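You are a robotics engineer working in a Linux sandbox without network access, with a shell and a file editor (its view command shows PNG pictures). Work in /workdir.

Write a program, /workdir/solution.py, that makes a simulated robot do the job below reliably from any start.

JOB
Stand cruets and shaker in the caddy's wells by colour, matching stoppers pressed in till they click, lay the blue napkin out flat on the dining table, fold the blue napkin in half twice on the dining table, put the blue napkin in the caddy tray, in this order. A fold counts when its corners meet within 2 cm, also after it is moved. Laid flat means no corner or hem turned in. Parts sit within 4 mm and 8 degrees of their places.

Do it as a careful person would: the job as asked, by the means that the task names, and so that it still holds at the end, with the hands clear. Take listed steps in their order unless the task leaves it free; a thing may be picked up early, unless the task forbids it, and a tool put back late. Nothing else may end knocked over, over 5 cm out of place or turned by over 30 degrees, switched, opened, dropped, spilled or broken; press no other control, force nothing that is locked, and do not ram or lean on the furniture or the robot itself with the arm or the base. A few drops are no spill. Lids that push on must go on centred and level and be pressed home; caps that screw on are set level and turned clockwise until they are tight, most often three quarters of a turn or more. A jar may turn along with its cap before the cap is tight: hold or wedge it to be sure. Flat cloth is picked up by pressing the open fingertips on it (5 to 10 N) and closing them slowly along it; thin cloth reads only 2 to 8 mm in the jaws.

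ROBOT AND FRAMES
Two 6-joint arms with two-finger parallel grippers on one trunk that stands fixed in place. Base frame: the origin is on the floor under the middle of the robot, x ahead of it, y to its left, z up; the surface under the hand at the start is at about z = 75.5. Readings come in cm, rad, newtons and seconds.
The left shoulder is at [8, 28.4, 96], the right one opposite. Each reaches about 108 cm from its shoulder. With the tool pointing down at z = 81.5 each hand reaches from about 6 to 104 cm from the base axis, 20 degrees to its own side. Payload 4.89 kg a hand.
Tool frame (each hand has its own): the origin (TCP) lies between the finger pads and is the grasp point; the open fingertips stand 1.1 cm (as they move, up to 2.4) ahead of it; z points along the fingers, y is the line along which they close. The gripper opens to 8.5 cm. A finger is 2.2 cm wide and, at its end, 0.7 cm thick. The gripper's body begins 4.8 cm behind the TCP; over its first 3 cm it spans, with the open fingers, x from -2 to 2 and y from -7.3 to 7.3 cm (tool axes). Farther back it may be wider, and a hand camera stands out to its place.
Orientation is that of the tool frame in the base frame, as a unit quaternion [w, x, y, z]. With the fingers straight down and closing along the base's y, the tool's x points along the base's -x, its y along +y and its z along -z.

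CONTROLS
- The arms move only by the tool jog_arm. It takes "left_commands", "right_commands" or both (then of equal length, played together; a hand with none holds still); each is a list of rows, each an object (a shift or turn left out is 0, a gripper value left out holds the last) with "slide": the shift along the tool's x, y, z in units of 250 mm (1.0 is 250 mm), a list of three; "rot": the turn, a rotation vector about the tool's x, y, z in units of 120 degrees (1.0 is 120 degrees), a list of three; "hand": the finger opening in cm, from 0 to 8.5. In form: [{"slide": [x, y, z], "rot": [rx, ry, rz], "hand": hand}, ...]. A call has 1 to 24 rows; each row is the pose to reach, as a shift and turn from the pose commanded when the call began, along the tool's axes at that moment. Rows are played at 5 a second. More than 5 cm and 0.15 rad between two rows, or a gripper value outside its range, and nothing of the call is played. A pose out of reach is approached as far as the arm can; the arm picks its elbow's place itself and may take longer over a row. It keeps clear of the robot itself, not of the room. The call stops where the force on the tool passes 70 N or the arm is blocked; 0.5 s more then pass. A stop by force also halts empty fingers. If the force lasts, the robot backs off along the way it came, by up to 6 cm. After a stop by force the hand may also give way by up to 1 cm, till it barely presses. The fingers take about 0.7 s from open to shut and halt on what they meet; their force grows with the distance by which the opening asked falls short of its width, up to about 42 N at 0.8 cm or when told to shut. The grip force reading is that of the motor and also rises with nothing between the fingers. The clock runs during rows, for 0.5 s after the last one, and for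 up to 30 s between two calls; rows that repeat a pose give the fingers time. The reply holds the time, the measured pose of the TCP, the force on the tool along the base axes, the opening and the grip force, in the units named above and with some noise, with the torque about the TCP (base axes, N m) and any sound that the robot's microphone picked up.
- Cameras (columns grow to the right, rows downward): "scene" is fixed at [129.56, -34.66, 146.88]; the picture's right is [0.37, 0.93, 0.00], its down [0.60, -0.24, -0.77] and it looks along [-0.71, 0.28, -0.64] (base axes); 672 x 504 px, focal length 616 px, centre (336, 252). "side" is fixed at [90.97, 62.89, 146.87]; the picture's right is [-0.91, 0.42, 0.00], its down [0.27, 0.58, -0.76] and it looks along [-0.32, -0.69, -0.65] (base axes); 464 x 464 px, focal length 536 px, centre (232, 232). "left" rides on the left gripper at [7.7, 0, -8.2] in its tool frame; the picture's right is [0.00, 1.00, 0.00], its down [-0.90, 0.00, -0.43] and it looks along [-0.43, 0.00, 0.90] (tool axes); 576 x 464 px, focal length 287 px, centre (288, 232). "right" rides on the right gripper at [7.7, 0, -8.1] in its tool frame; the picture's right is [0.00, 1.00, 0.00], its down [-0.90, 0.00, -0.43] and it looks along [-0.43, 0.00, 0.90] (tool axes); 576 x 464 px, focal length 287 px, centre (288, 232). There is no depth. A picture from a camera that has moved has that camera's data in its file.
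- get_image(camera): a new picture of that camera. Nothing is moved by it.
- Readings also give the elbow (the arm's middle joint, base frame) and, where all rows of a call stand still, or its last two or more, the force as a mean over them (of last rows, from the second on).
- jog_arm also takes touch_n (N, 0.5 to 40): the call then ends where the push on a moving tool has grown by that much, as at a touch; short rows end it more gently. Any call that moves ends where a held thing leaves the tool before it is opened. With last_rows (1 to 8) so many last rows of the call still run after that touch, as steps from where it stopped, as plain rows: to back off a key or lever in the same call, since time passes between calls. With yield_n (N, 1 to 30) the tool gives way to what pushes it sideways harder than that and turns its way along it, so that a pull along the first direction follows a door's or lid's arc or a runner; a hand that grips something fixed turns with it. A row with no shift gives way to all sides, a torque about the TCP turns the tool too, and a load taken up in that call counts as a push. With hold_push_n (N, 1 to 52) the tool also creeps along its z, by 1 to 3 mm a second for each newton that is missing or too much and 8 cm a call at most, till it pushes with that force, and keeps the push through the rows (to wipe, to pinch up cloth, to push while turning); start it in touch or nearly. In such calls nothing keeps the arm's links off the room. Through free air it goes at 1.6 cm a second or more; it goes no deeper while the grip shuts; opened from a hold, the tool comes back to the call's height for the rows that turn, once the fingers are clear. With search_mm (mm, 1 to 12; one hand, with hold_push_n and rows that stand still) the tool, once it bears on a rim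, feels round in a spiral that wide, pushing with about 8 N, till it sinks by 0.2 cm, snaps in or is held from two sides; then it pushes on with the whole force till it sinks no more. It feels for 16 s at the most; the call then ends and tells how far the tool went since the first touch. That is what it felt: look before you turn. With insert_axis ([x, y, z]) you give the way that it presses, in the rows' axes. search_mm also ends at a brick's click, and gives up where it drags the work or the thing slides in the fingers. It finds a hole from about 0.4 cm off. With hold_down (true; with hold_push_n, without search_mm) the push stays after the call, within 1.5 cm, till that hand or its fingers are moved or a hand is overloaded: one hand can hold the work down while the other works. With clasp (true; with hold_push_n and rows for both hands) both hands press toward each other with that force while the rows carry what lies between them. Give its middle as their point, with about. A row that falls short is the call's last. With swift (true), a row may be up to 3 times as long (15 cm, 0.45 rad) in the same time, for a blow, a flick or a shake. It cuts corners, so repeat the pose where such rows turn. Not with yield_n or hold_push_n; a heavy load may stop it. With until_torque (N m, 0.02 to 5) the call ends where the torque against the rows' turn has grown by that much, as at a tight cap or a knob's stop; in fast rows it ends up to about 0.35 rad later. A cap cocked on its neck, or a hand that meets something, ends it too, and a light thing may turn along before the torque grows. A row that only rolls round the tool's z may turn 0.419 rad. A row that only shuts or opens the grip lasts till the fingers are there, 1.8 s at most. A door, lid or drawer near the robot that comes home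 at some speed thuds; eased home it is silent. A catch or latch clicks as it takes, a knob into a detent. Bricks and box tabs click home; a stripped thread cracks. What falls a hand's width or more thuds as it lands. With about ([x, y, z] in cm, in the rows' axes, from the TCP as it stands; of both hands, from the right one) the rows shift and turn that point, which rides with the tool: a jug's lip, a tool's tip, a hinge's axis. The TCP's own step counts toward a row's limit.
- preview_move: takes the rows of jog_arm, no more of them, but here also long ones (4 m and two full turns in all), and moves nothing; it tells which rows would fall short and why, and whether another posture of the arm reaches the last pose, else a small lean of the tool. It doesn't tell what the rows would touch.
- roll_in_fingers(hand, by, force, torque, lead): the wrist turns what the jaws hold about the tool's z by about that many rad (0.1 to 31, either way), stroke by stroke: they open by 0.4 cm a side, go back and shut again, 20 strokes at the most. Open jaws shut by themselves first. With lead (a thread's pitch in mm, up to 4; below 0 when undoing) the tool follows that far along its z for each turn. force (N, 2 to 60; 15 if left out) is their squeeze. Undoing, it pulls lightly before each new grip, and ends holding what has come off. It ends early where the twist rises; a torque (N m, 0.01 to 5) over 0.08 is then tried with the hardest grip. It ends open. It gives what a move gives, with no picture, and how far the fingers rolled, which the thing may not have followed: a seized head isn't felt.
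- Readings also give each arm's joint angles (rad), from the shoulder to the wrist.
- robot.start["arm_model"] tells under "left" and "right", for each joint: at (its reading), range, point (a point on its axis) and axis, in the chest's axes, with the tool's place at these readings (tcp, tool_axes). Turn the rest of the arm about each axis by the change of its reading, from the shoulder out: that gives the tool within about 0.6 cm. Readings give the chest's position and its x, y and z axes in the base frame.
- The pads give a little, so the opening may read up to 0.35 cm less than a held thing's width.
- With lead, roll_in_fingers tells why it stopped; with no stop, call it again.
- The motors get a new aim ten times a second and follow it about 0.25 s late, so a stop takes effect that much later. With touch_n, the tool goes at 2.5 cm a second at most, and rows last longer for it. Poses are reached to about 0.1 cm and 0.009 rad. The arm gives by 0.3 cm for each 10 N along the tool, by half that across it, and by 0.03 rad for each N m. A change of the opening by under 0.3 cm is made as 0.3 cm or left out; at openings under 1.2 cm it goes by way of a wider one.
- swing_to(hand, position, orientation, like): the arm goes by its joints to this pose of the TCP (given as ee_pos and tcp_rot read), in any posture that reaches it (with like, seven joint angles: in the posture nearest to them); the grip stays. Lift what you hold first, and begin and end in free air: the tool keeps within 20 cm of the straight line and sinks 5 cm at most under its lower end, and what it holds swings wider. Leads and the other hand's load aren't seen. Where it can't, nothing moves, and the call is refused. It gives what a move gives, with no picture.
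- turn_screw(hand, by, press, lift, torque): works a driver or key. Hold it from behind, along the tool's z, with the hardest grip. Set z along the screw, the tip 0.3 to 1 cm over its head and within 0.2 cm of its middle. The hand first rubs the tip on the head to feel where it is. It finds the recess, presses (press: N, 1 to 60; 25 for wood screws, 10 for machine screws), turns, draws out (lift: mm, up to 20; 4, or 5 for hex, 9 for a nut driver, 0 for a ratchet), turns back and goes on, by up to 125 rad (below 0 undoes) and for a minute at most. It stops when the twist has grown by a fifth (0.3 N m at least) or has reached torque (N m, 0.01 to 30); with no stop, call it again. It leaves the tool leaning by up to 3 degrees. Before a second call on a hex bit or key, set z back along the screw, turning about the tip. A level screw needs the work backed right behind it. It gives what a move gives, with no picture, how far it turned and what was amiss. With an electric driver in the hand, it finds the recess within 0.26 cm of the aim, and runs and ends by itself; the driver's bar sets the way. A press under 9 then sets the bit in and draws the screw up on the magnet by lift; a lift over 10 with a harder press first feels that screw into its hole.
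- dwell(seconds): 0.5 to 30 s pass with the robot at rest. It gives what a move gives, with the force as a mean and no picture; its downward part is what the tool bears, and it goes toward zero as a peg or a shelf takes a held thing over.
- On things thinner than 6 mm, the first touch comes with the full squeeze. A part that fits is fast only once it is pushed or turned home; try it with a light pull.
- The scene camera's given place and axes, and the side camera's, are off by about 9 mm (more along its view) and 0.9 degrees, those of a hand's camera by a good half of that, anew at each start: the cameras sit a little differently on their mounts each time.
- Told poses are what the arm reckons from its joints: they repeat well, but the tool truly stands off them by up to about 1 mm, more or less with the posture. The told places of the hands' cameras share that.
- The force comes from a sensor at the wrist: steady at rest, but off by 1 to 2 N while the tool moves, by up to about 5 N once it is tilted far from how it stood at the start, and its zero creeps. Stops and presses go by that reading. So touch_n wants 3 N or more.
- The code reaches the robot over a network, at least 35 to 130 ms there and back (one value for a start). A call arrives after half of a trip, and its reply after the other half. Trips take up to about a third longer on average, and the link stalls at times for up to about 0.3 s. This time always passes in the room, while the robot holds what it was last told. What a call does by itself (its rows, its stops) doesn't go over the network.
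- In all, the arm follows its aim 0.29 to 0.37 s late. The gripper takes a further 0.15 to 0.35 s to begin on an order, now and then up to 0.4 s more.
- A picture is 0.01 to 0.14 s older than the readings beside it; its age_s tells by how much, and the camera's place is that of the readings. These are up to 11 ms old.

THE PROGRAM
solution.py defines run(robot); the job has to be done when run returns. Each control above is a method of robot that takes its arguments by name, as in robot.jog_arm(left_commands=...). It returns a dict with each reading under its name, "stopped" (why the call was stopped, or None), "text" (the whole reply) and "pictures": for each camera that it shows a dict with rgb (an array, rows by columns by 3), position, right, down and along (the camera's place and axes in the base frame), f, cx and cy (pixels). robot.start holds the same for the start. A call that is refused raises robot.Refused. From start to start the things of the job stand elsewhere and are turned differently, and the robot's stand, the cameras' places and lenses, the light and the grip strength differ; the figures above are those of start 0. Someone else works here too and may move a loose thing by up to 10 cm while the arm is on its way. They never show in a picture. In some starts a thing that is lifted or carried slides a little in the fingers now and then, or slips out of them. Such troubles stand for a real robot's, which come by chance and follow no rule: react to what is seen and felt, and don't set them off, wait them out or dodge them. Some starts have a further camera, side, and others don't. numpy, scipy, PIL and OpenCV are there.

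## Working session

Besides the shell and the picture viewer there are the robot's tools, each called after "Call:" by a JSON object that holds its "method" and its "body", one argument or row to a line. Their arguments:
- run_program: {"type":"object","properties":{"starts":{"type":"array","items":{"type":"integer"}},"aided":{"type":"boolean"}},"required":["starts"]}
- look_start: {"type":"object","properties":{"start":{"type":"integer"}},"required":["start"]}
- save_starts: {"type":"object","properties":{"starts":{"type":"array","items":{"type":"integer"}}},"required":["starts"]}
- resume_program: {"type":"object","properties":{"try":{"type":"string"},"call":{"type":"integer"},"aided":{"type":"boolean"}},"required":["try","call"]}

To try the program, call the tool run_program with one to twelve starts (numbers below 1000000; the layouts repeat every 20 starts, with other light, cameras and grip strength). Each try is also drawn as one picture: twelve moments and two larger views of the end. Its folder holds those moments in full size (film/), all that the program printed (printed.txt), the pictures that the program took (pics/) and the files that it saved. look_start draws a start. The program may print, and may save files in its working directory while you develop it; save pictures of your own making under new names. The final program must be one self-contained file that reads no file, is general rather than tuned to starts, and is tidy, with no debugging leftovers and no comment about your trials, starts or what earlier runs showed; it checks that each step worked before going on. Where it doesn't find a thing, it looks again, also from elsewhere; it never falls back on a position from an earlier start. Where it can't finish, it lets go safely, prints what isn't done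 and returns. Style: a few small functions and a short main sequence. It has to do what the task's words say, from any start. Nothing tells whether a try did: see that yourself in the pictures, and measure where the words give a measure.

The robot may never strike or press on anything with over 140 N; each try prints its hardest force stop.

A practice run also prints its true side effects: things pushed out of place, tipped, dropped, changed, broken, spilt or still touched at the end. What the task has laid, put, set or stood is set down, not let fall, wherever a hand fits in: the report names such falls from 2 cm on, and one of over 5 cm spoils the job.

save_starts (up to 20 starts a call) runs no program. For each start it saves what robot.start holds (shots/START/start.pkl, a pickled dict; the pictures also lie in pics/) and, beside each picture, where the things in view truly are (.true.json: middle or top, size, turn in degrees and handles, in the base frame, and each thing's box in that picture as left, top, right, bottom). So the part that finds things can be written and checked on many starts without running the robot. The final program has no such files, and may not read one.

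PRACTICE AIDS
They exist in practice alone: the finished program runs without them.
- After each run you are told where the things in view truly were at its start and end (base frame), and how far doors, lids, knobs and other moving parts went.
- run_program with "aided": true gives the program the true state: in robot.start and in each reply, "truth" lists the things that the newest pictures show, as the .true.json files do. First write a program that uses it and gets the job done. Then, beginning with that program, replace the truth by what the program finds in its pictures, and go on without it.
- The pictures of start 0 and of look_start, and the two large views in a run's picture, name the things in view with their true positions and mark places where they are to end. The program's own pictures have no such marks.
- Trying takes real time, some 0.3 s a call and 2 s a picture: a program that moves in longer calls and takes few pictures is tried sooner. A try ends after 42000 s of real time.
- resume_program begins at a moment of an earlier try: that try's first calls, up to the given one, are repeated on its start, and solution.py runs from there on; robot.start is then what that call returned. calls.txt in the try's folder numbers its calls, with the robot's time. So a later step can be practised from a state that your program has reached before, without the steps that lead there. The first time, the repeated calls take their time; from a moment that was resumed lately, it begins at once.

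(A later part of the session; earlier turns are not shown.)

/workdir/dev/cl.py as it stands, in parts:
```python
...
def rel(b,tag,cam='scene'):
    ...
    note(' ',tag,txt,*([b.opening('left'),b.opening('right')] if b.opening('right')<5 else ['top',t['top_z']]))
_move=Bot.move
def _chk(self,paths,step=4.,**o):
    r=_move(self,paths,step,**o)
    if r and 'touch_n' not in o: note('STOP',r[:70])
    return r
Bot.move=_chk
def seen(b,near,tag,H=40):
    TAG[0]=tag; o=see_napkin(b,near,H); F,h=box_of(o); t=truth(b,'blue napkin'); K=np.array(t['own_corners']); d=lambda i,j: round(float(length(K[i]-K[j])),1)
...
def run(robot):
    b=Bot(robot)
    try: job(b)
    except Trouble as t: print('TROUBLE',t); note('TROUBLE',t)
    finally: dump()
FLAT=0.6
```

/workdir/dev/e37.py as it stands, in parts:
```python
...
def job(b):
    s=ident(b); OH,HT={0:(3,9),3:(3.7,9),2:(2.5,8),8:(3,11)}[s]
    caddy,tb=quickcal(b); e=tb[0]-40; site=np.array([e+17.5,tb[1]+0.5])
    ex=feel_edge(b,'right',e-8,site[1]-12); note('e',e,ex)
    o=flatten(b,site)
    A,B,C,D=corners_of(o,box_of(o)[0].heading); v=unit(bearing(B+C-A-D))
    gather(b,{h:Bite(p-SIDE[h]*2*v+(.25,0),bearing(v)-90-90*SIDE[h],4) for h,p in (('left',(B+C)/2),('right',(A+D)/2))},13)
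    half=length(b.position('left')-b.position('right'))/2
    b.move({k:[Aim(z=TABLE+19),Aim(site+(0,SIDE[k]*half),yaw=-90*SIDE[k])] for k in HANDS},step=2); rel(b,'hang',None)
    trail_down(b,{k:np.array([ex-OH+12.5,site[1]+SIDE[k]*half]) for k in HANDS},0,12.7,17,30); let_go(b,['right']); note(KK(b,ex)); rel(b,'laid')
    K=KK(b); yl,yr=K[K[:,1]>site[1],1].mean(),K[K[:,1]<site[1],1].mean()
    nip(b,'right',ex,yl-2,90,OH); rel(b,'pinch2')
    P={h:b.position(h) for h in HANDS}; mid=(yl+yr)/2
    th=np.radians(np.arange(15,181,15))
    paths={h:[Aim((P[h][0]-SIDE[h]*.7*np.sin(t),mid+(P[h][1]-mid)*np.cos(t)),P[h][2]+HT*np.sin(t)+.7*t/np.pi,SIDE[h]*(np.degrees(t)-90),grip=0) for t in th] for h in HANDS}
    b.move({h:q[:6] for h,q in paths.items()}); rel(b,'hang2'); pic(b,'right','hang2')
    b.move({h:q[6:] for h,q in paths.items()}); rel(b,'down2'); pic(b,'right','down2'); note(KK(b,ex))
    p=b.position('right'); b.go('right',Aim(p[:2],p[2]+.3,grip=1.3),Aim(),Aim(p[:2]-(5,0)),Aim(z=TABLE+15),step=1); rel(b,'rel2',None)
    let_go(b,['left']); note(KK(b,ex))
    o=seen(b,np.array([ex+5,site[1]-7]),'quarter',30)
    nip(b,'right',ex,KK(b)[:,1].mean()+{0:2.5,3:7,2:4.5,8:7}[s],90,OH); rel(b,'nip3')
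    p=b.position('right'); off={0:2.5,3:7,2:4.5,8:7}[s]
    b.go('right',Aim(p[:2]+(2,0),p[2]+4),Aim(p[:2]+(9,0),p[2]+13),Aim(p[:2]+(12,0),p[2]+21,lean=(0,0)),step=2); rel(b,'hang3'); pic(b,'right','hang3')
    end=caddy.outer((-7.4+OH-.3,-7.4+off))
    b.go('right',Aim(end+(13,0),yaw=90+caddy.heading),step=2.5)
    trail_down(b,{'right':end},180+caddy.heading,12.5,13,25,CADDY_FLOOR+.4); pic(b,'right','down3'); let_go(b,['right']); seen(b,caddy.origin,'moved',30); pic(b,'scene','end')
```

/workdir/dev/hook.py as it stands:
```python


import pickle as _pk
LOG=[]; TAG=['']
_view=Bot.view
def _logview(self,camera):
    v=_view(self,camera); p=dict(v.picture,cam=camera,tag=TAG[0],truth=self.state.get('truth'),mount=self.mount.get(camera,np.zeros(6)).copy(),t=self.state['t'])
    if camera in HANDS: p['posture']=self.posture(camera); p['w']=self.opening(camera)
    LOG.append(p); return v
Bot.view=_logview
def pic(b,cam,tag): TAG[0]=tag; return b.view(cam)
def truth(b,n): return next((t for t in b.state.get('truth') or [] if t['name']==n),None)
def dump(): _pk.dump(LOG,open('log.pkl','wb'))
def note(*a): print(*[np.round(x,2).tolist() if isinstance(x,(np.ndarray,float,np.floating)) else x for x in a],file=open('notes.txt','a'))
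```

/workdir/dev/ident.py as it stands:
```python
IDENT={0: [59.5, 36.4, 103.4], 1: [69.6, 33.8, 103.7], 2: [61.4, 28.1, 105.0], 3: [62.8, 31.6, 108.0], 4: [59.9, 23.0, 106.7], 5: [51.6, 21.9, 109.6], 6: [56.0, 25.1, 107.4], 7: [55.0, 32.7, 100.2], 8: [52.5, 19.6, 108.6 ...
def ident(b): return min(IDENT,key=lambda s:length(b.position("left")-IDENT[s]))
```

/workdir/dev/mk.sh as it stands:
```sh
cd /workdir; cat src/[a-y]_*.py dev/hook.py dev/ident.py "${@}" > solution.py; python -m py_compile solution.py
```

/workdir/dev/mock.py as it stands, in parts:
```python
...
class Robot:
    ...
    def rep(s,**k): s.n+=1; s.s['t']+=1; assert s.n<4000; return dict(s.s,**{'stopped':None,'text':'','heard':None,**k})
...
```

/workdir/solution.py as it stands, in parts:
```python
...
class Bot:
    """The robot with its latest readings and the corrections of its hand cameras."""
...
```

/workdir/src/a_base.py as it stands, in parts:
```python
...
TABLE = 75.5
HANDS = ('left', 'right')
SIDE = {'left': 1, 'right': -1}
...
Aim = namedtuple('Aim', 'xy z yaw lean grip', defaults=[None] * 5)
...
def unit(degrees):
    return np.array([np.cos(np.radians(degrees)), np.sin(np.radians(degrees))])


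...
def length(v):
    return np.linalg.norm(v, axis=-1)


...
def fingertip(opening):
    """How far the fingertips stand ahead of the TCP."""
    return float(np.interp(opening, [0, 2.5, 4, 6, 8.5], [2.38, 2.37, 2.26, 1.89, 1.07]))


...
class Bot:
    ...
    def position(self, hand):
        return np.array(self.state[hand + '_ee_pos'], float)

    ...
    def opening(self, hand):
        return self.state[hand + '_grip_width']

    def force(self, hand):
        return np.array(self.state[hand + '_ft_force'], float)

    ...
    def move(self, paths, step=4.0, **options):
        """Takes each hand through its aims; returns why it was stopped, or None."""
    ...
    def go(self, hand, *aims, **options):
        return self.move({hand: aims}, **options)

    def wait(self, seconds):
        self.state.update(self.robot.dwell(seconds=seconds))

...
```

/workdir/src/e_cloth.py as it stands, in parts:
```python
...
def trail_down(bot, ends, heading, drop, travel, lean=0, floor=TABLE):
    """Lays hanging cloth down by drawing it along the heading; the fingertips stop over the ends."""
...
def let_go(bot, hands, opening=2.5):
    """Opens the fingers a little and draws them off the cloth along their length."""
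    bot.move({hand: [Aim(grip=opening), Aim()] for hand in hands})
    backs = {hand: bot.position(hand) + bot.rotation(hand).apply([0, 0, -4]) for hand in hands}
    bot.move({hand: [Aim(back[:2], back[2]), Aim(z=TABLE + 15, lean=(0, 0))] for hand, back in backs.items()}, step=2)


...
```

```bash
cd /workdir; for s in 0 2 3 8; do echo == $s; grep -v '^flat\|gather' runs/030_start$s/notes.txt; done; cd dev; python sh.py 030 laid,right:nip0,right:nip2,scene:hang2,scene:down2,quarter,scene:hang3,moved 1900 16
```

```text
== 0
edge right [41.69, -16.44, 76.27] [-1.1, -0.3, 0.4]
e 45.0 42.39
  hang AD(0.3 0.3) BC(0.2 0.0) 0.2 0.2
[[-0.69, -19.2, -4.1], [-1.19, 10.5, -3.7], [-0.59, 10.5, -3.8], [0.01, -18.8, -4.1]]
  laid AD(-0.6 0.4) BC(-0.6 -0.0) 0.2 2.49
nip 0.0 [0.8, -0.8, 3.2] [[-0.69, -19.2, -4.1], [-1.19, 10.5, -3.7], [-0.59, 10.5, -3.8], [0.01, -18.8, -4.1]]
  pinch2 AD(-0.7 0.4) BC(-0.6 -0.0) 0.2 0.0
  hang2 A(-2.5 -8.8) B(2.4 8.3) C(2.5 10.3) D(-2.4 -8.3) MAX 19.9 0.2 0.0
  down2 A(0.0 -2.6) B(-0.1 3.6) C(-0.6 2.2) D(1.4 -2.1) MAX 7.1 0.2 0.0
[[-1.19, -18.1, -4.3], [-1.29, -12.0, -0.7], [-1.79, -13.4, -1.3], [0.21, -17.7, -4.3]]
  rel2 A(0.0 -2.6) B(-0.1 3.6) C(-0.6 2.2) D(1.4 -2.1) MAX 7.1 0.2 1.29
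[[-1.19, -18.1, -4.4], [-1.29, -11.9, -0.7], [-1.99, -13.1, -1.5], [0.21, -17.6, -4.3]]
  quarter 14.6x15.4 A(0.0 -2.8) B(-0.1 3.5) C(-0.8 2.3) D(1.4 -2.2) MAX 7.2 top 79.9
nip 0.17 [0.7, -0.2, 3.2] [[-1.39, -18.0, -6.3], [-0.99, -11.9, 1.0], [-0.79, -13.2, 0.8], [-0.59, -17.4, -6.3]]
  nip3 A(-0.5 -2.7) B(-0.1 3.4) C(0.1 2.1) D(0.3 -2.1) MAX 9.5 8.51 0.17
  hang3 AD(0.6 0.6) BC(-0.5 -0.1) 8.51 0.17
  moved 16.0x21.6 A(-0.8 3.1) B(-0.2 -3.1) C(0.2 -4.4) D(0.6 3.1) MAX 7.6 top 80.8
== 2
edge right [51.71, -16.53, 76.33] [-0.2, -0.1, 1.0]
e 55.0 52.41
  hang AD(0.5 0.5) BC(0.6 0.4) 0.19 0.19
[[-0.71, -19.2, -4.2], [-1.91, 10.3, -2.5], [-0.31, 10.6, -2.6], [0.29, -18.6, -4.2]]
  laid AD(-0.9 0.6) BC(-1.6 0.2) 0.19 2.48
nip 0.0 [0.7, -0.2, -2.4] [[-0.71, -19.2, -4.2], [-1.71, 10.2, -2.6], [-0.21, 10.6, -2.6], [0.29, -18.6, -4.2]]
  pinch2 AD(-1.0 0.6) BC(-1.5 0.3) 0.19 0.0
  hang2 AD(0.1 0.8) BC(2.1 3.5) 0.19 0.0
  down2 A(-0.4 -2.7) B(3.5 6.3) C(-0.9 1.9) D(0.5 -1.9) MAX 11.4 0.19 0.0
[[-0.91, -18.6, -4.6], [2.89, -9.6, 1.3], [-1.51, -14.1, -0.9], [-0.11, -17.8, -4.5]]
  rel2 A(-0.4 -2.7) B(3.4 6.3) C(-1.0 1.8) D(0.4 -1.9) MAX 11.4 0.19 1.28
[[-1.01, -18.6, -4.6], [2.89, -9.6, 1.3], [-1.71, -13.4, -1.2], [-0.11, -17.8, -4.5]]
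  quarter 14.2x16.7 A(-0.4 -3.0) B(3.5 6.0) C(-1.1 2.2) D(0.5 -2.2) MAX 11.4 top 79.6
nip 0.35 [1.7, 0.5, 10.2] [[-2.91, -17.1, -3.6], [2.39, -9.4, 1.1], [-2.61, -13.6, 3.3], [-1.81, -16.8, -3.8]]
  nip3 A(-0.7 -1.9) B(4.6 5.8) C(-0.4 1.6) D(0.4 -1.6) MAX 10.5 8.51 0.35
  hang3 A(0.7 -2.2) B(-0.7 5.2) C(5.9 1.1) D(-1.0 -1.1) MAX 9.4 8.51 0.29
  moved 15.8x16.6 A(-1.2 -2.8) B(5.3 5.5) C(0.1 1.2) D(-0.1 -1.2) MAX 10.5 top 80.2
== 3
edge right [41.71, -16.47, 76.25] [-0.2, 0.0, -0.2]
e 45.0 42.41
  hang AD(0.1 0.8) BC(0.4 0.0) 0.2 0.2
[[-0.61, -19.1, -5.8], [-1.11, 10.3, -4.4], [-0.71, 10.3, -4.3], [0.19, -18.5, -5.8]]
  laid AD(-0.8 0.6) BC(-0.4 -0.0) 0.2 2.48
nip 0.0 [0.6, 0.1, -0.2] [[-0.61, -19.1, -5.8], [-1.11, 10.3, -4.4], [-0.71, 10.3, -4.3], [0.19, -18.5, -5.8]]
  pinch2 AD(-0.8 0.6) BC(-0.4 -0.0) 0.2 0.0
  hang2 A(-7.5 -5.2) B(7.2 5.0) C(7.0 6.3) D(-7.0 -5.0) MAX 18.8 0.2 0.0
  down2 A(0.4 3.2) B(-0.4 -3.2) C(-0.5 -3.9) D(2.2 3.8) MAX 14.7 0.2 0.0
[[-0.81, -7.0, -15.5], [-1.71, -13.4, -2.3], [-1.81, -14.1, -2.7], [0.89, -6.4, -14.6]]
  rel2 A(0.4 3.2) B(-0.5 -3.2) C(-0.6 -3.9) D(2.1 3.8) MAX 14.7 0.2 1.28
[[-5.51, -22.0, -75.4], [-6.21, -11.9, -75.4], [-5.21, -12.6, -75.4], [-4.41, -17.8, -75.4]]
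TROUBLE the napkin is not in view
== 8
edge right [51.74, -21.51, 76.31] [-0.4, -0.3, -0.4]
e 55.0 52.44
  hang AD(-0.1 0.5) BC(0.1 0.1) 0.15 0.19
[[-0.24, -24.1, -4.0], [-0.74, 5.1, -4.0], [-0.64, 5.5, -4.0], [0.26, -23.7, -4.2]]
  laid AD(-0.5 0.4) BC(-0.0 0.4) 0.15 2.48
nip 0.0 [2.6, 2.4, 2.1] [[-0.24, -24.1, -4.0], [-0.74, 5.1, -4.0], [-0.64, 5.5, -4.0], [0.26, -23.7, -4.2]]
  pinch2 AD(-0.5 0.4) BC(-0.1 0.4) 0.15 0.0
  hang2 A(-2.9 -7.8) B(2.9 7.2) C(3.0 8.2) D(-3.1 -7.2) MAX 17.2 0.15 0.0
  down2 A(0.0 -3.0) B(0.0 2.1) C(-0.5 2.2) D(0.3 -2.1) MAX 6.3 0.15 0.0
[[-1.14, -22.6, -4.2], [-1.04, -17.5, -0.6], [-1.54, -17.4, -0.7], [-0.74, -21.7, -4.5]]
  rel2 A(-0.0 -3.0) B(0.1 2.1) C(-0.4 2.2) D(0.4 -2.1) MAX 6.3 0.15 1.27
[[-1.04, -22.6, -4.3], [-1.04, -17.4, -0.7], [-1.44, -17.2, -0.9], [-0.64, -21.7, -4.6]]
  quarter 15.1x15.1 A(0.0 -3.1) B(0.0 2.1) C(-0.4 2.3) D(0.4 -2.2) MAX 6.4 top 79.6
nip 0.47 [2.7, 2.6, 5.1] [[-0.24, -21.2, -4.5], [-0.94, -16.2, 0.1], [-2.44, -16.5, -0.2], [-0.04, -21.0, -4.8]]
  nip3 A(0.4 -2.4) B(-0.4 2.6) C(-1.9 2.2) D(0.5 -2.2) MAX 6.9 8.53 0.47
  hang3 A(-2.3 1.1) B(2.3 -1.1) C(3.5 -1.2) D(-6.1 2.8) MAX 10.4 8.53 0.28
  moved 18.1x13.1 A(-0.7 0.2) B(0.7 -0.2) C(-0.8 -0.5) D(2.3 3.7) MAX 5.3 top 81.0
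```

View /workdir/dev/m0.png

```bash
cd /workdir/dev; python sh.py 030 laid,right:nip0,right:nip2,scene:hang2,scene:down2,quarter,scene:hang3,moved 230 16
```

```text
(no output)
```

View /workdir/dev/m0.png

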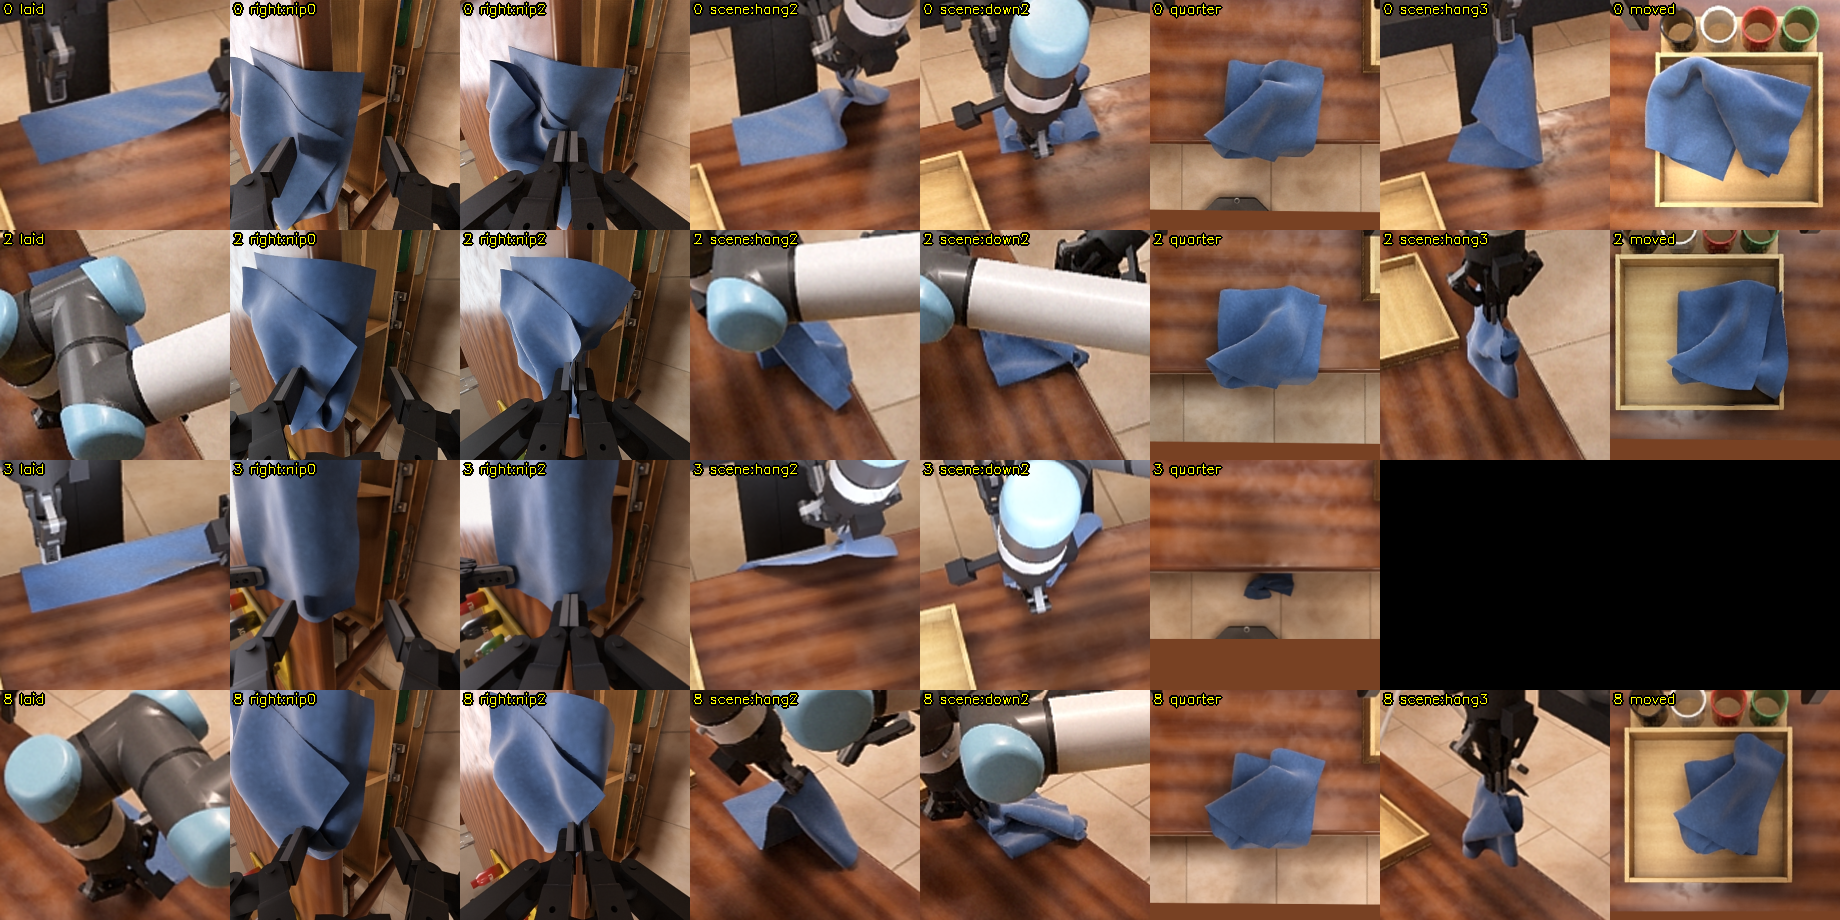

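```bash
cd /workdir; tail -45 runs/030_start0/calls.txt | cut -c1-110 | head -24; grep -n 'flat' runs/030_start*/notes.txt | cut -c1-120
```

```text
74 163.2 s get_image
75 164.2 s dwell
76 168.2 s jog_arm
77 168.2 s get_image
78 171.0 s jog_arm
79 171.1 s get_image
80 173.8 s jog_arm
81 173.9 s get_image
82 175.0 s dwell
83 175.1 s get_image
84 179.2 s jog_arm
85 179.3 s get_image
86 179.3 s get_image
87 183.5 s jog_arm
88 183.5 s get_image
89 183.6 s get_image
90 184.7 s dwell
91 189.5 s jog_arm
92 191.2 s jog_arm
93 193.5 s jog_arm
94 194.6 s dwell
95 199.3 s jog_arm
96 204.0 s jog_arm
97 204.1 s get_image
runs/030_start0/notes.txt:3:flat t 38 open 0.33 area 0.32 flaw 10.36 diag 21.5 19.2
runs/030_start0/notes.txt:5:flat t 84 open 0.89 area 0.89 flaw 1.66 diag 39.8 37.9
runs/030_start0/notes.txt:6:flat t 113 open 0.94 area 0.94 flaw 1.32 diag 42.1 39.8
runs/030_start0/notes.txt:7:flat t 132 open 1.0 area 0.99 flaw 0.64 diag 41.7 41.6
runs/030_start2/notes.txt:3:flat t 37 open 0.33 area 0.33 flaw 10.24 diag 21.5 19.2
runs/030_start2/notes.txt:5:flat t 83 open 0.92 area 0.91 flaw 1.55 diag 39.2 39.0
runs/030_start2/notes.txt:6:flat t 113 open 0.94 area 0.94 flaw 1.89 diag 41.9 39.5
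runs/030_start2/notes.txt:7:flat t 131 open 1.0 area 1.0 flaw 0.6 diag 41.8 41.4
runs/030_start3/notes.txt:3:flat t 38 open 0.33 area 0.33 flaw 10.31 diag 21.5 19.2
runs/030_start3/notes.txt:5:flat t 89 open 0.94 area 0.95 flaw 0.94 diag 40.4 39.2
runs/030_start3/notes.txt:6:flat t 119 open 0.98 area 0.98 flaw 0.77 diag 41.9 40.7
runs/030_start8/notes.txt:3:flat t 38 open 0.33 area 0.33 flaw 10.31 diag 21.5 19.2
runs/030_start8/notes.txt:5:flat t 82 open 0.93 area 0.94 flaw 2.21 diag 36.5 39.6
runs/030_start8/notes.txt:6:flat t 113 open 0.95 area 0.95 flaw 1.93 diag 37.4 40.5
runs/030_start8/notes.txt:7:flat t 143 open 0.96 area 0.95 flaw 1.99 diag 37.4 40.6
runs/030_start8/notes.txt:8:flat t 173 open 0.95 area 0.95 flaw 1.94 diag 37.4 40.5
runs/030_start8/notes.txt:10:flat t 222 open 0.93 area 0.92 flaw 3.31 diag 40.0 37.7
runs/030_start8/notes.txt:11:flat t 252 open 0.96 area 0.95 flaw 1.67 diag 41.7 39.9
runs/030_start8/notes.txt:12:flat t 270 open 1.0 area 1.0 flaw 0.64 diag 41.7 41.3
```

```bash
cd /workdir; sed -n 56,73p runs/030_start0/calls.txt | tr '\n' ';'
cat > dev/e38.py <<'EOF'
def KK(b,e=0): b.wait(.5); return np.array(truth(b,'blue napkin')['own_corners'])-[e,0,TABLE]
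def tipaim(tip,z,w,lean,heading=0,yaw=None):
    a,u=unit(lean); f=fingertip(w)
    return Aim(np.asarray(tip)+unit(heading)*(w/2*a-f*u),z+w/2*u+f*a,yaw,-lean*unit(heading),w)
def nip(b,h,ex,y,yaw,lean=42):
    T=lambda dx,dz,w:tipaim((ex+dx,y),TABLE+dz,w,lean,0,yaw)
    b.go(h,T(-5,8,7),T(-4,0,7),T(-3,-3.5,7),step=3); pic(b,h,'nip0')
    b.go(h,T(-.3,-3.5,7),T(-.2,-.6,7),T(.4,.3,7),step=.7); pic(b,h,'nip1')
    b.go(h,*[T(.4,.3,g) for g in (6.3,5.6,4.9,4.2,3.5,2.8,2.1,1.3,0,0)]); pic(b,h,'nip2'); note('nip',b.opening(h),b.force(h),KK(b,ex)[1:3])
def job(b):
    ex=42.39; site=np.array([62.5,-4.5]); pic(b,'scene','s')
    half=length(b.position('left')-b.position('right'))/2
    trail_down(b,{k:np.array([ex+10,site[1]+SIDE[k]*half]) for k in HANDS},0,12.7,17,30)
    for k in range(7):
        note(10+k*.5,KK(b,ex)[:,::2])
        if k<6: b.move({h:[Aim(b.position(h)[:2]+(.5,0))] for h in HANDS})
    let_go(b,['right']); note(KK(b,ex)); rel(b,'laid')
    for dx in (0,.5,1,1.5,2.5):
        b.go('right',Aim((ex+dx-.7,-30),TABLE+4,90,(0,0),0)); b.go('right',Aim(z=TABLE),step=.2,touch_n=3); b.wait(.5); note('prof',dx,b.position('right')-[ex-.7,0,TABLE+2.38],b.force('right')); b.go('right',Aim(z=TABLE+4))
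    b.go('right',Aim(z=TABLE+12))
    for k,dx in enumerate((0,-.5,-.5,-.5,0)):
        nip(b,'right',ex,KK(b)[1:3,1].mean()-2,90)
        p=b.position('right'); b.go('right',Aim(z=p[2]+4),step=1); note(' up',b.opening('right'),KK(b,ex)[1:3]); pic(b,'right','up')
        b.move({'right':[Aim(z=p[2]+.5),Aim(p[:2]+(dx,0))],'left':[Aim(),Aim(b.position('left')[:2]+(dx,0))]},step=1)
        b.go('right',Aim(grip=1.3),Aim(),Aim(p[:2]-(5,0)),Aim(z=TABLE+8),step=1); note(' rel',KK(b,ex)[1:3])
EOF
sh dev/mk.sh dev/cl.py dev/e38.py; python dev/mock.py 0
```

```text
56 121.6 s jog_arm;57 123.5 s jog_arm;58 124.8 s jog_arm;59 128.5 s jog_arm;60 131.5 s jog_arm;61 131.6 s get_image;62 135.6 s jog_arm;63 137.7 s jog_arm;64 139.9 s jog_arm;65 148.5 s jog_arm;66 148.5 s get_image;67 148.6 s get_image;68 151.3 s jog_arm;69 154.3 s jog_arm;70 158.0 s jog_arm;71 159.7 s jog_arm;72 162.0 s jog_arm;73 163.1 s dwell;mock ok 111 calls
```

Call:
{"method": "resume_program", "body": {
  "try": "030_start0",
  "call": 68,
  "aided": true
}}

```text
start 0: the program ran to its end; ended at 311 s after 111 calls; force stops 1, the hardest at 70 N; side effects: blue napkin is still touched; picture: runs/031_start0/film.png
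truly, at the start (base frame, cm): table caddy middle [66.0, -36.0, 77.0], turned -90.0 degrees; soy cruet middle [63.3, 21.5, 80.0], turned -90.0 degrees; vinegar cruet middle [70.8, 30.5, 80.0], turned -90.0 degrees; chili cruet middle [70.8, 21.5, 80.0], turned -90.0 degrees; sesame shaker middle [63.3, 30.5, 79.2], turned -90.0 degrees; black stopper middle [55.8, 31.6, 77.0], turned -90.0 degrees; white stopper middle [55.8, 20.6, 77.0], turned -90.0 degrees; red stopper middle [55.8, 26.1, 77.0], turned -90.0 degrees; blue napkin middle [66.5, -2.9, 77.4], its own corners [[57.6, -9.1, 75.7], [60.0, -0.1, 75.6], [64.3, 11.3, 77.3], [77.2, -8.7, 75.6]], 33% lying open; dining table top [85.0, -5.0, 75.5], turned 90.0 degrees; caddy tray top [62.9, -36.0, 76.1], turned -90.0 degrees; yellow drying tray middle [62.8, 26.0, 76.0], turned -90.0 degrees
truly, at the end (base frame, cm): table caddy middle [66.0, -36.0, 77.0], turned -90.0 degrees; soy cruet middle [63.3, 21.5, 80.0], turned -90.0 degrees; vinegar cruet middle [70.8, 30.5, 80.0], turned -90.0 degrees; chili cruet middle [70.8, 21.5, 80.0], turned -90.0 degrees; sesame shaker middle [63.3, 30.5, 79.2], turned -90.0 degrees; black stopper middle [55.8, 31.6, 77.0], turned -90.0 degrees; white stopper middle [55.8, 20.6, 77.0], turned -90.0 degrees; red stopper middle [55.8, 26.1, 77.0], turned -90.0 degrees; blue napkin middle [44.7, 0.1, 73.7], its own corners [[41.7, -8.1, 62.2], [41.7, 12.9, 75.6], [41.5, 13.1, 75.2], [42.9, -8.2, 62.6]], 28% lying open; dining table top [85.0, -5.0, 75.5], turned 90.0 degrees; caddy tray top [62.9, -36.0, 76.1], turned -90.0 degrees; yellow drying tray middle [62.8, 26.0, 76.0], turned -90.0 degrees
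```

```bash
cd /workdir; cat runs/031*/notes.txt; cd dev; python sh.py 031 right:nip0#0,right:nip1#0,right:nip2#0,right:up#0,right:nip0#2,right:nip1#2,right:nip2#2,right:up#2 230 16
```

```text
10.0 [[-1.29, -2.9], [-1.49, -3.1], [-0.79, -3.2], [-0.69, -3.1]]
10.5 [[-1.09, -2.5], [-1.59, -2.5], [-0.89, -2.8], [-0.69, -2.7]]
11.0 [[-1.19, -2.0], [-1.19, -2.3], [-0.49, -2.5], [-1.09, -2.1]]
11.5 [[-1.39, -1.1], [-1.69, -1.1], [-1.09, -1.5], [-1.09, -1.2]]
12.0 [[-1.09, -0.5], [-1.39, -0.5], [-0.89, -1.0], [-0.89, -0.7]]
12.5 [[-0.69, -0.2], [-0.99, -0.3], [-0.59, -0.8], [-0.59, -0.3]]
13.0 [[-0.19, 0.1], [-0.49, 0.3], [-0.29, 0.1], [-0.09, 0.0]]
[[-0.19, -19.4, 0.1], [-0.49, 10.4, 0.3], [-0.29, 10.3, 0.1], [-0.09, -19.1, 0.0]]
  laid AD(-0.1 0.3) BC(-0.2 -0.1) 0.2 2.49
prof 0 [-0.04, -29.95, -2.47] [0.1, -0.4, 0.2]
prof 0.5 [0.58, -29.98, -0.57] [-1.3, -0.3, 0.3]
prof 1 [1.05, -29.97, 0.0] [0.0, 0.4, 0.6]
prof 1.5 [1.5, -30.04, 0.0] [0.5, -0.1, 0.3]
prof 2.5 [2.5, -29.95, 0.0] [-0.3, -0.9, 0.1]
nip 0.2 [5.4, -0.2, 6.9] [[-0.49, 10.2, 1.5], [-0.19, 10.2, 1.1]]
 up 0.2 [[-0.29, 10.1, 5.3], [-0.09, 10.1, 4.9]]
 rel [[-0.49, 10.9, 0.3], [-0.29, 10.7, 0.1]]
nip 0.2 [4.6, -0.8, 6.9] [[-0.39, 10.7, 1.5], [-0.09, 10.7, 1.0]]
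 up 0.2 [[-0.29, 10.6, 5.3], [0.11, 10.6, 4.8]]
 rel [[-0.79, 11.3, 0.0], [-0.69, 11.1, -0.4]]
nip 0.2 [2.3, -0.7, 3.8] [[-0.69, 11.1, 1.6], [-0.39, 11.1, 1.3]]
 up 0.2 [[-0.49, 11.1, 5.6], [-0.29, 11.0, 5.2]]
 rel [[-1.09, 11.7, 0.0], [-1.09, 11.6, -0.4]]
nip 0.25 [5.6, -1.7, 11.5] [[-0.79, 11.4, 2.3], [-0.69, 11.3, 2.0]]
 up 0.2 [[-0.79, 11.3, 5.8], [-0.59, 11.3, 5.5]]
 rel [[-1.19, 12.5, 0.1], [-1.19, 12.4, -0.4]]
nip 0.2 [4.1, -0.8, 9.9] [[-1.09, 12.0, 2.4], [-0.99, 12.0, 2.1]]
 up 0.2 [[-0.89, 12.0, 6.0], [-0.79, 12.0, 5.8]]
 rel [[-0.69, 12.9, 0.1], [-0.89, 13.1, -0.3]]
```

View /workdir/dev/m0.png

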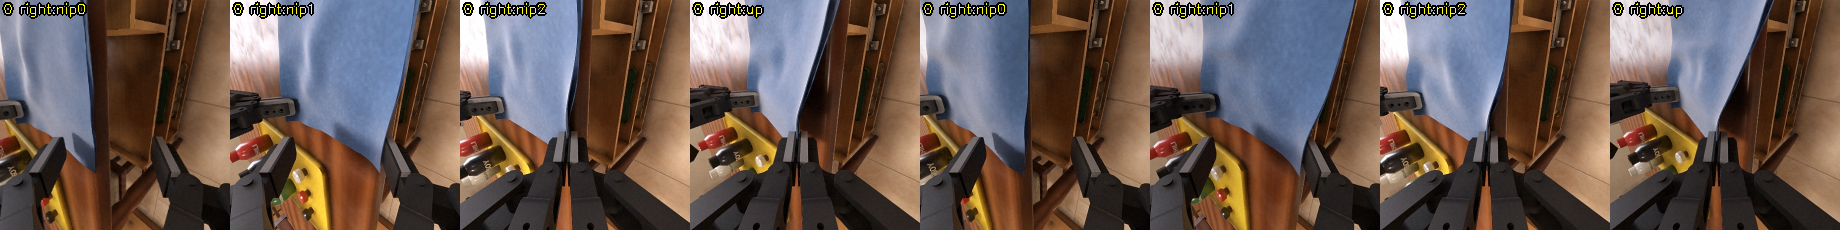

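```bash
cd /workdir; grep -v 'jog_arm$\|dwell$\|get_image$' runs/031_start0/calls.txt | head; ls runs/031_start0; grep -n -i 'force\|stop' runs/031_start0/*.txt runs/031_start0/*.json 2>/dev/null | cut -c1-200 | head -5
cat >> dev/hook.py <<'EOF'
class Count:
    def __init__(s,r): s.r=r; s.n=0
    def __getattr__(s,k):
        a=getattr(s.r,k)
        if k in('start','Refused'): return a
        def f(**o):
            s.n+=1; rep=a(**o)
            if rep.get('stopped') and 'touch' not in rep['stopped']: note('STOP call',s.n,rep['stopped'][:60],rep['left_ee_pos'],rep['right_ee_pos'])
            return rep
        return f
EOF
python - <<'EOF'
s=open('/workdir/dev/cl.py').read()
s=s.replace("b=Bot(robot)","b=Bot(Count(robot))").replace("""_move=Bot.move
def _chk(self,paths,step=4.,**o):
    r=_move(self,paths,step,**o)
    if r and 'touch_n' not in o: note('STOP',r[:70])
    return r
Bot.move=_chk
""","")
open('/workdir/dev/cl.py','w').write(s)
s=open('/workdir/dev/e37.py').read()
a=s.index('def nip'); z=s.index('def job')
s=s[:a]+'''def nip(b,h,ex,y,yaw,lean=42):
    T=lambda dx,dz,w:tipaim((ex+dx,y),TABLE+dz,w,lean,0,yaw)
    b.go(h,T(-5,8,7),T(-4,0,7),T(-3,-3.5,7),step=3); pic(b,h,'nip0')
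    b.go(h,T(-.4,-3.5,7),T(-.3,-.5,7),T(.3,.45,7),step=.7); pic(b,h,'nip1')
    b.go(h,*[T(.3,.45,g) for g in (6.3,5.6,4.9,4.2,3.5,2.8,2.1,1.3,0,0)]); pic(b,h,'nip2'); note('nip',b.opening(h),b.force(h),KK(b,ex))
'''+s[z:]
s=s.replace("OH,HT={0:(3,9),3:(3.7,9),2:(2.5,8),8:(3,11)}[s]","OH=1.2; HT={0:9,3:7,2:12,4:10.5}[s]; off={0:2,3:7,2:4.5,4:7}[s]").replace("ex-OH+12.5","ex+12.6").replace(",90,OH)",",90)").replace("+{0:2.5,3:7,2:4.5,8:7}[s]","+off").replace("; off={0:2.5,3:7,2:4.5,8:7}[s]","").replace("rel(b,'hang',None)","rel(b,'hang',None); note('call',b.robot.n,ex,site,caddy)")
open('/workdir/dev/e39.py','w').write(s)
EOF
sh dev/mk.sh dev/cl.py dev/e39.py; sed -i 's/^FLAT=0.6/FLAT=99/' solution.py; python dev/mock.py 0; sh dev/mk.sh dev/cl.py dev/e39.py
```

```text
calls.txt
film
film.png
log.pkl
notes.txt
pics
printed.txt
solution.py
TROUBLE the napkin is not in view
mock ok 81 calls
```

Call:
{"method": "run_program", "body": {
  "starts": [0,2,3,4],
  "aided": true
}}

```text
start 0: the program ran to its end; ended at 211 s after 110 calls; force stops 0; side effects: none; picture: runs/032_start0/film.png
truly, at the start (base frame, cm): table caddy middle [66.0, -36.0, 77.0], turned -90.0 degrees; soy cruet middle [63.3, 21.5, 80.0], turned -90.0 degrees; vinegar cruet middle [70.8, 30.5, 80.0], turned -90.0 degrees; chili cruet middle [70.8, 21.5, 80.0], turned -90.0 degrees; sesame shaker middle [63.3, 30.5, 79.2], turned -90.0 degrees; black stopper middle [55.8, 31.6, 77.0], turned -90.0 degrees; white stopper middle [55.8, 20.6, 77.0], turned -90.0 degrees; red stopper middle [55.8, 26.1, 77.0], turned -90.0 degrees; blue napkin middle [66.5, -2.9, 77.4], its own corners [[57.6, -9.1, 75.7], [60.0, -0.1, 75.6], [64.3, 11.3, 77.3], [77.2, -8.7, 75.6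]], 33% lying open; dining table top [85.0, -5.0, 75.5], turned 90.0 degrees; caddy tray top [62.9, -36.0, 76.1], turned -90.0 degrees; yellow drying tray middle [62.8, 26.0, 76.0], turned -90.0 degrees
truly, at the end (base frame, cm): table caddy middle [57.4, -39.4, 77.0], turned -89.0 degrees; soy cruet middle [63.3, 21.5, 80.0], turned -90.0 degrees; vinegar cruet middle [70.8, 30.5, 80.0], turned -90.0 degrees; chili cruet middle [70.8, 21.5, 80.0], turned -90.0 degrees; sesame shaker middle [63.3, 30.5, 79.2], turned -90.0 degrees; black stopper middle [55.8, 31.6, 77.0], turned -90.0 degrees; white stopper middle [55.8, 20.6, 77.0], turned -90.0 degrees; red stopper middle [55.8, 26.1, 77.0], turned -90.0 degrees; blue napkin middle [62.3, -37.8, 77.7], its own corners [[53.8, -42.4, 76.2], [55.3, -44.3, 76.5], [55.6, -43.8, 77.9], [54.0, -42.1, 76.2]], 26% lying open; dining table top [85.0, -5.0, 75.5], turned 90.0 degrees; caddy tray top [54.3, -39.4, 76.1], turned -89.0 degrees; yellow drying tray middle [62.8, 26.0, 76.0], turned -90.0 degrees

start 2: the program ran to its end; ended at 239 s after 118 calls; force stops 0; side effects: none; picture: runs/032_start2/film.png
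truly, at the start (base frame, cm): table caddy middle [76.0, -36.0, 77.0], turned -90.0 degrees; soy cruet middle [74.6, 22.7, 80.0], turned -91.0 degrees; vinegar cruet middle [82.2, 31.7, 80.0], turned -91.0 degrees; chili cruet middle [82.1, 22.7, 80.0], turned -91.0 degrees; sesame shaker middle [74.7, 31.7, 79.2], turned -91.0 degrees; black stopper middle [67.2, 32.8, 77.0], turned -91.0 degrees; white stopper middle [67.1, 21.8, 77.0], turned -91.0 degrees; red stopper middle [67.2, 27.3, 77.0], turned -91.0 degrees; blue napkin middle [76.5, -2.9, 77.4], its own corners [[67.6, -9.1, 75.7], [70.0, -0.1, 75.6], [74.3, 11.3, 77.3], [87.2, -8.7, 75.6]], 33% lying open; dining table top [95.0, -5.0, 75.5], turned 90.0 degrees; caddy tray top [72.9, -36.0, 76.1], turned -90.0 degrees; yellow drying tray middle [74.2, 27.2, 76.0], turned -91.0 degrees
truly, at the end (base frame, cm): table caddy middle [75.7, -36.0, 77.0], turned -90.0 degrees; soy cruet middle [74.6, 22.7, 80.0], turned -91.0 degrees; vinegar cruet middle [82.2, 31.7, 80.0], turned -91.0 degrees; chili cruet middle [82.1, 22.7, 80.0], turned -91.0 degrees; sesame shaker middle [74.7, 31.7, 79.2], turned -91.0 degrees; black stopper middle [67.2, 32.8, 77.0], turned -91.0 degrees; white stopper middle [67.1, 21.8, 77.0], turned -91.0 degrees; red stopper middle [67.2, 27.3, 77.0], turned -91.0 degrees; blue napkin middle [71.6, -37.8, 76.6], its own corners [[63.8, -42.0, 76.2], [64.7, -44.0, 76.4], [65.0, -46.1, 76.5], [63.7, -41.3, 76.2]], 28% lying open; dining table top [95.0, -5.0, 75.5], turned 90.0 degrees; caddy tray top [72.6, -36.0, 76.1], turned -90.0 degrees; yellow drying tray middle [74.2, 27.2, 76.0], turned -91.0 degrees

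start 3: the program ran to its end; ended at 285 s after 136 calls; force stops 0; side effects: none; picture: runs/032_start3/film.png
truly, at the start (base frame, cm): table caddy middle [65.7, -36.7, 77.0], turned -91.0 degrees; soy cruet middle [63.9, 22.6, 80.0], turned -102.0 degrees; vinegar cruet middle [73.2, 29.8, 80.0], turned -102.0 degrees; chili cruet middle [71.3, 21.0, 80.0], turned -102.0 degrees; sesame shaker middle [65.8, 31.4, 79.2], turned -102.0 degrees; black stopper middle [58.7, 34.0, 77.0], turned -102.0 degrees; white stopper middle [56.4, 23.2, 77.0], turned -102.0 degrees; red stopper middle [57.6, 28.6, 77.0], turned -102.0 degrees; blue napkin middle [66.5, -2.9, 77.4], its own corners [[57.6, -9.1, 75.7], [60.0, -0.1, 75.6], [64.3, 11.3, 77.3], [77.2, -8.7, 75.6]], 33% lying open; dining table top [85.0, -5.0, 75.5], turned 90.0 degrees; caddy tray top [62.6, -36.6, 76.1], turned -91.0 degrees; yellow drying tray middle [64.4, 27.1, 76.0], turned -102.0 degrees
truly, at the end (base frame, cm): table caddy middle [65.4, -36.7, 77.0], turned -91.0 degrees; soy cruet middle [63.9, 22.6, 80.0], turned -102.0 degrees; vinegar cruet middle [73.2, 29.8, 80.0], turned -102.0 degrees; chili cruet middle [71.3, 21.0, 80.0], turned -102.0 degrees; sesame shaker middle [65.8, 31.4, 79.2], turned -102.0 degrees; black stopper middle [58.7, 34.0, 77.0], turned -102.0 degrees; white stopper middle [56.4, 23.2, 77.0], turned -102.0 degrees; red stopper middle [57.6, 28.6, 77.0], turned -102.0 degrees; blue napkin middle [62.9, -38.2, 77.2], its own corners [[56.5, -39.8, 76.2], [59.7, -41.7, 76.2], [69.7, -32.1, 78.0], [58.7, -36.8, 76.2]], 25% lying open; dining table top [85.0, -5.0, 75.5], turned 90.0 degrees; caddy tray top [62.3, -36.6, 76.1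], turned -91.0 degrees; yellow drying tray middle [64.4, 27.1, 76.0], turned -102.0 degrees

start 4: the program ran to its end; ended at 226 s after 110 calls; force stops 0; side effects: none; picture: runs/032_start4/film.png
truly, at the start (base frame, cm): table caddy middle [65.8, -36.9, 77.0], turned -92.0 degrees; soy cruet middle [65.0, 22.8, 80.0], turned -93.0 degrees; vinegar cruet middle [72.9, 31.5, 80.0], turned -93.0 degrees; chili cruet middle [72.5, 22.5, 80.0], turned -93.0 degrees; sesame shaker middle [65.4, 31.8, 79.2], turned -93.0 degrees; black stopper middle [57.9, 33.2, 77.0], turned -93.0 degrees; white stopper middle [57.4, 22.2, 77.0], turned -93.0 degrees; red stopper middle [57.7, 27.7, 77.0], turned -93.0 degrees; blue napkin middle [66.5, -2.9, 77.4], its own corners [[57.6, -9.1, 75.7], [60.0, -0.1, 75.6], [64.3, 11.3, 77.3], [77.2, -8.7, 75.6]], 33% lying open; dining table top [85.0, -5.0, 75.5], turned 90.0 degrees; caddy tray top [62.7, -36.8, 76.1], turned -92.0 degrees; yellow drying tray middle [64.7, 27.4, 76.0], turned -93.0 degrees
truly, at the end (base frame, cm): table caddy middle [65.4, -36.8, 77.0], turned -92.0 degrees; soy cruet middle [65.0, 22.8, 80.0], turned -93.0 degrees; vinegar cruet middle [72.9, 31.5, 80.0], turned -93.0 degrees; chili cruet middle [72.5, 22.5, 80.0], turned -93.0 degrees; sesame shaker middle [65.4, 31.8, 79.2], turned -93.0 degrees; black stopper middle [57.9, 33.2, 77.0], turned -93.0 degrees; white stopper middle [57.4, 22.2, 77.0], turned -93.0 degrees; red stopper middle [57.7, 27.7, 77.0], turned -93.0 degrees; blue napkin middle [61.2, -37.9, 76.5], its own corners [[54.0, -43.7, 76.2], [57.1, -42.7, 76.2], [54.3, -45.4, 76.5], [54.2, -42.8, 76.2]], 27% lying open; dining table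 top [85.0, -5.0, 75.5], turned 90.0 degrees; caddy tray top [62.3, -36.8, 76.1], turned -92.0 degrees; yellow drying tray middle [64.7, 27.4, 76.0], turned -93.0 degrees
```

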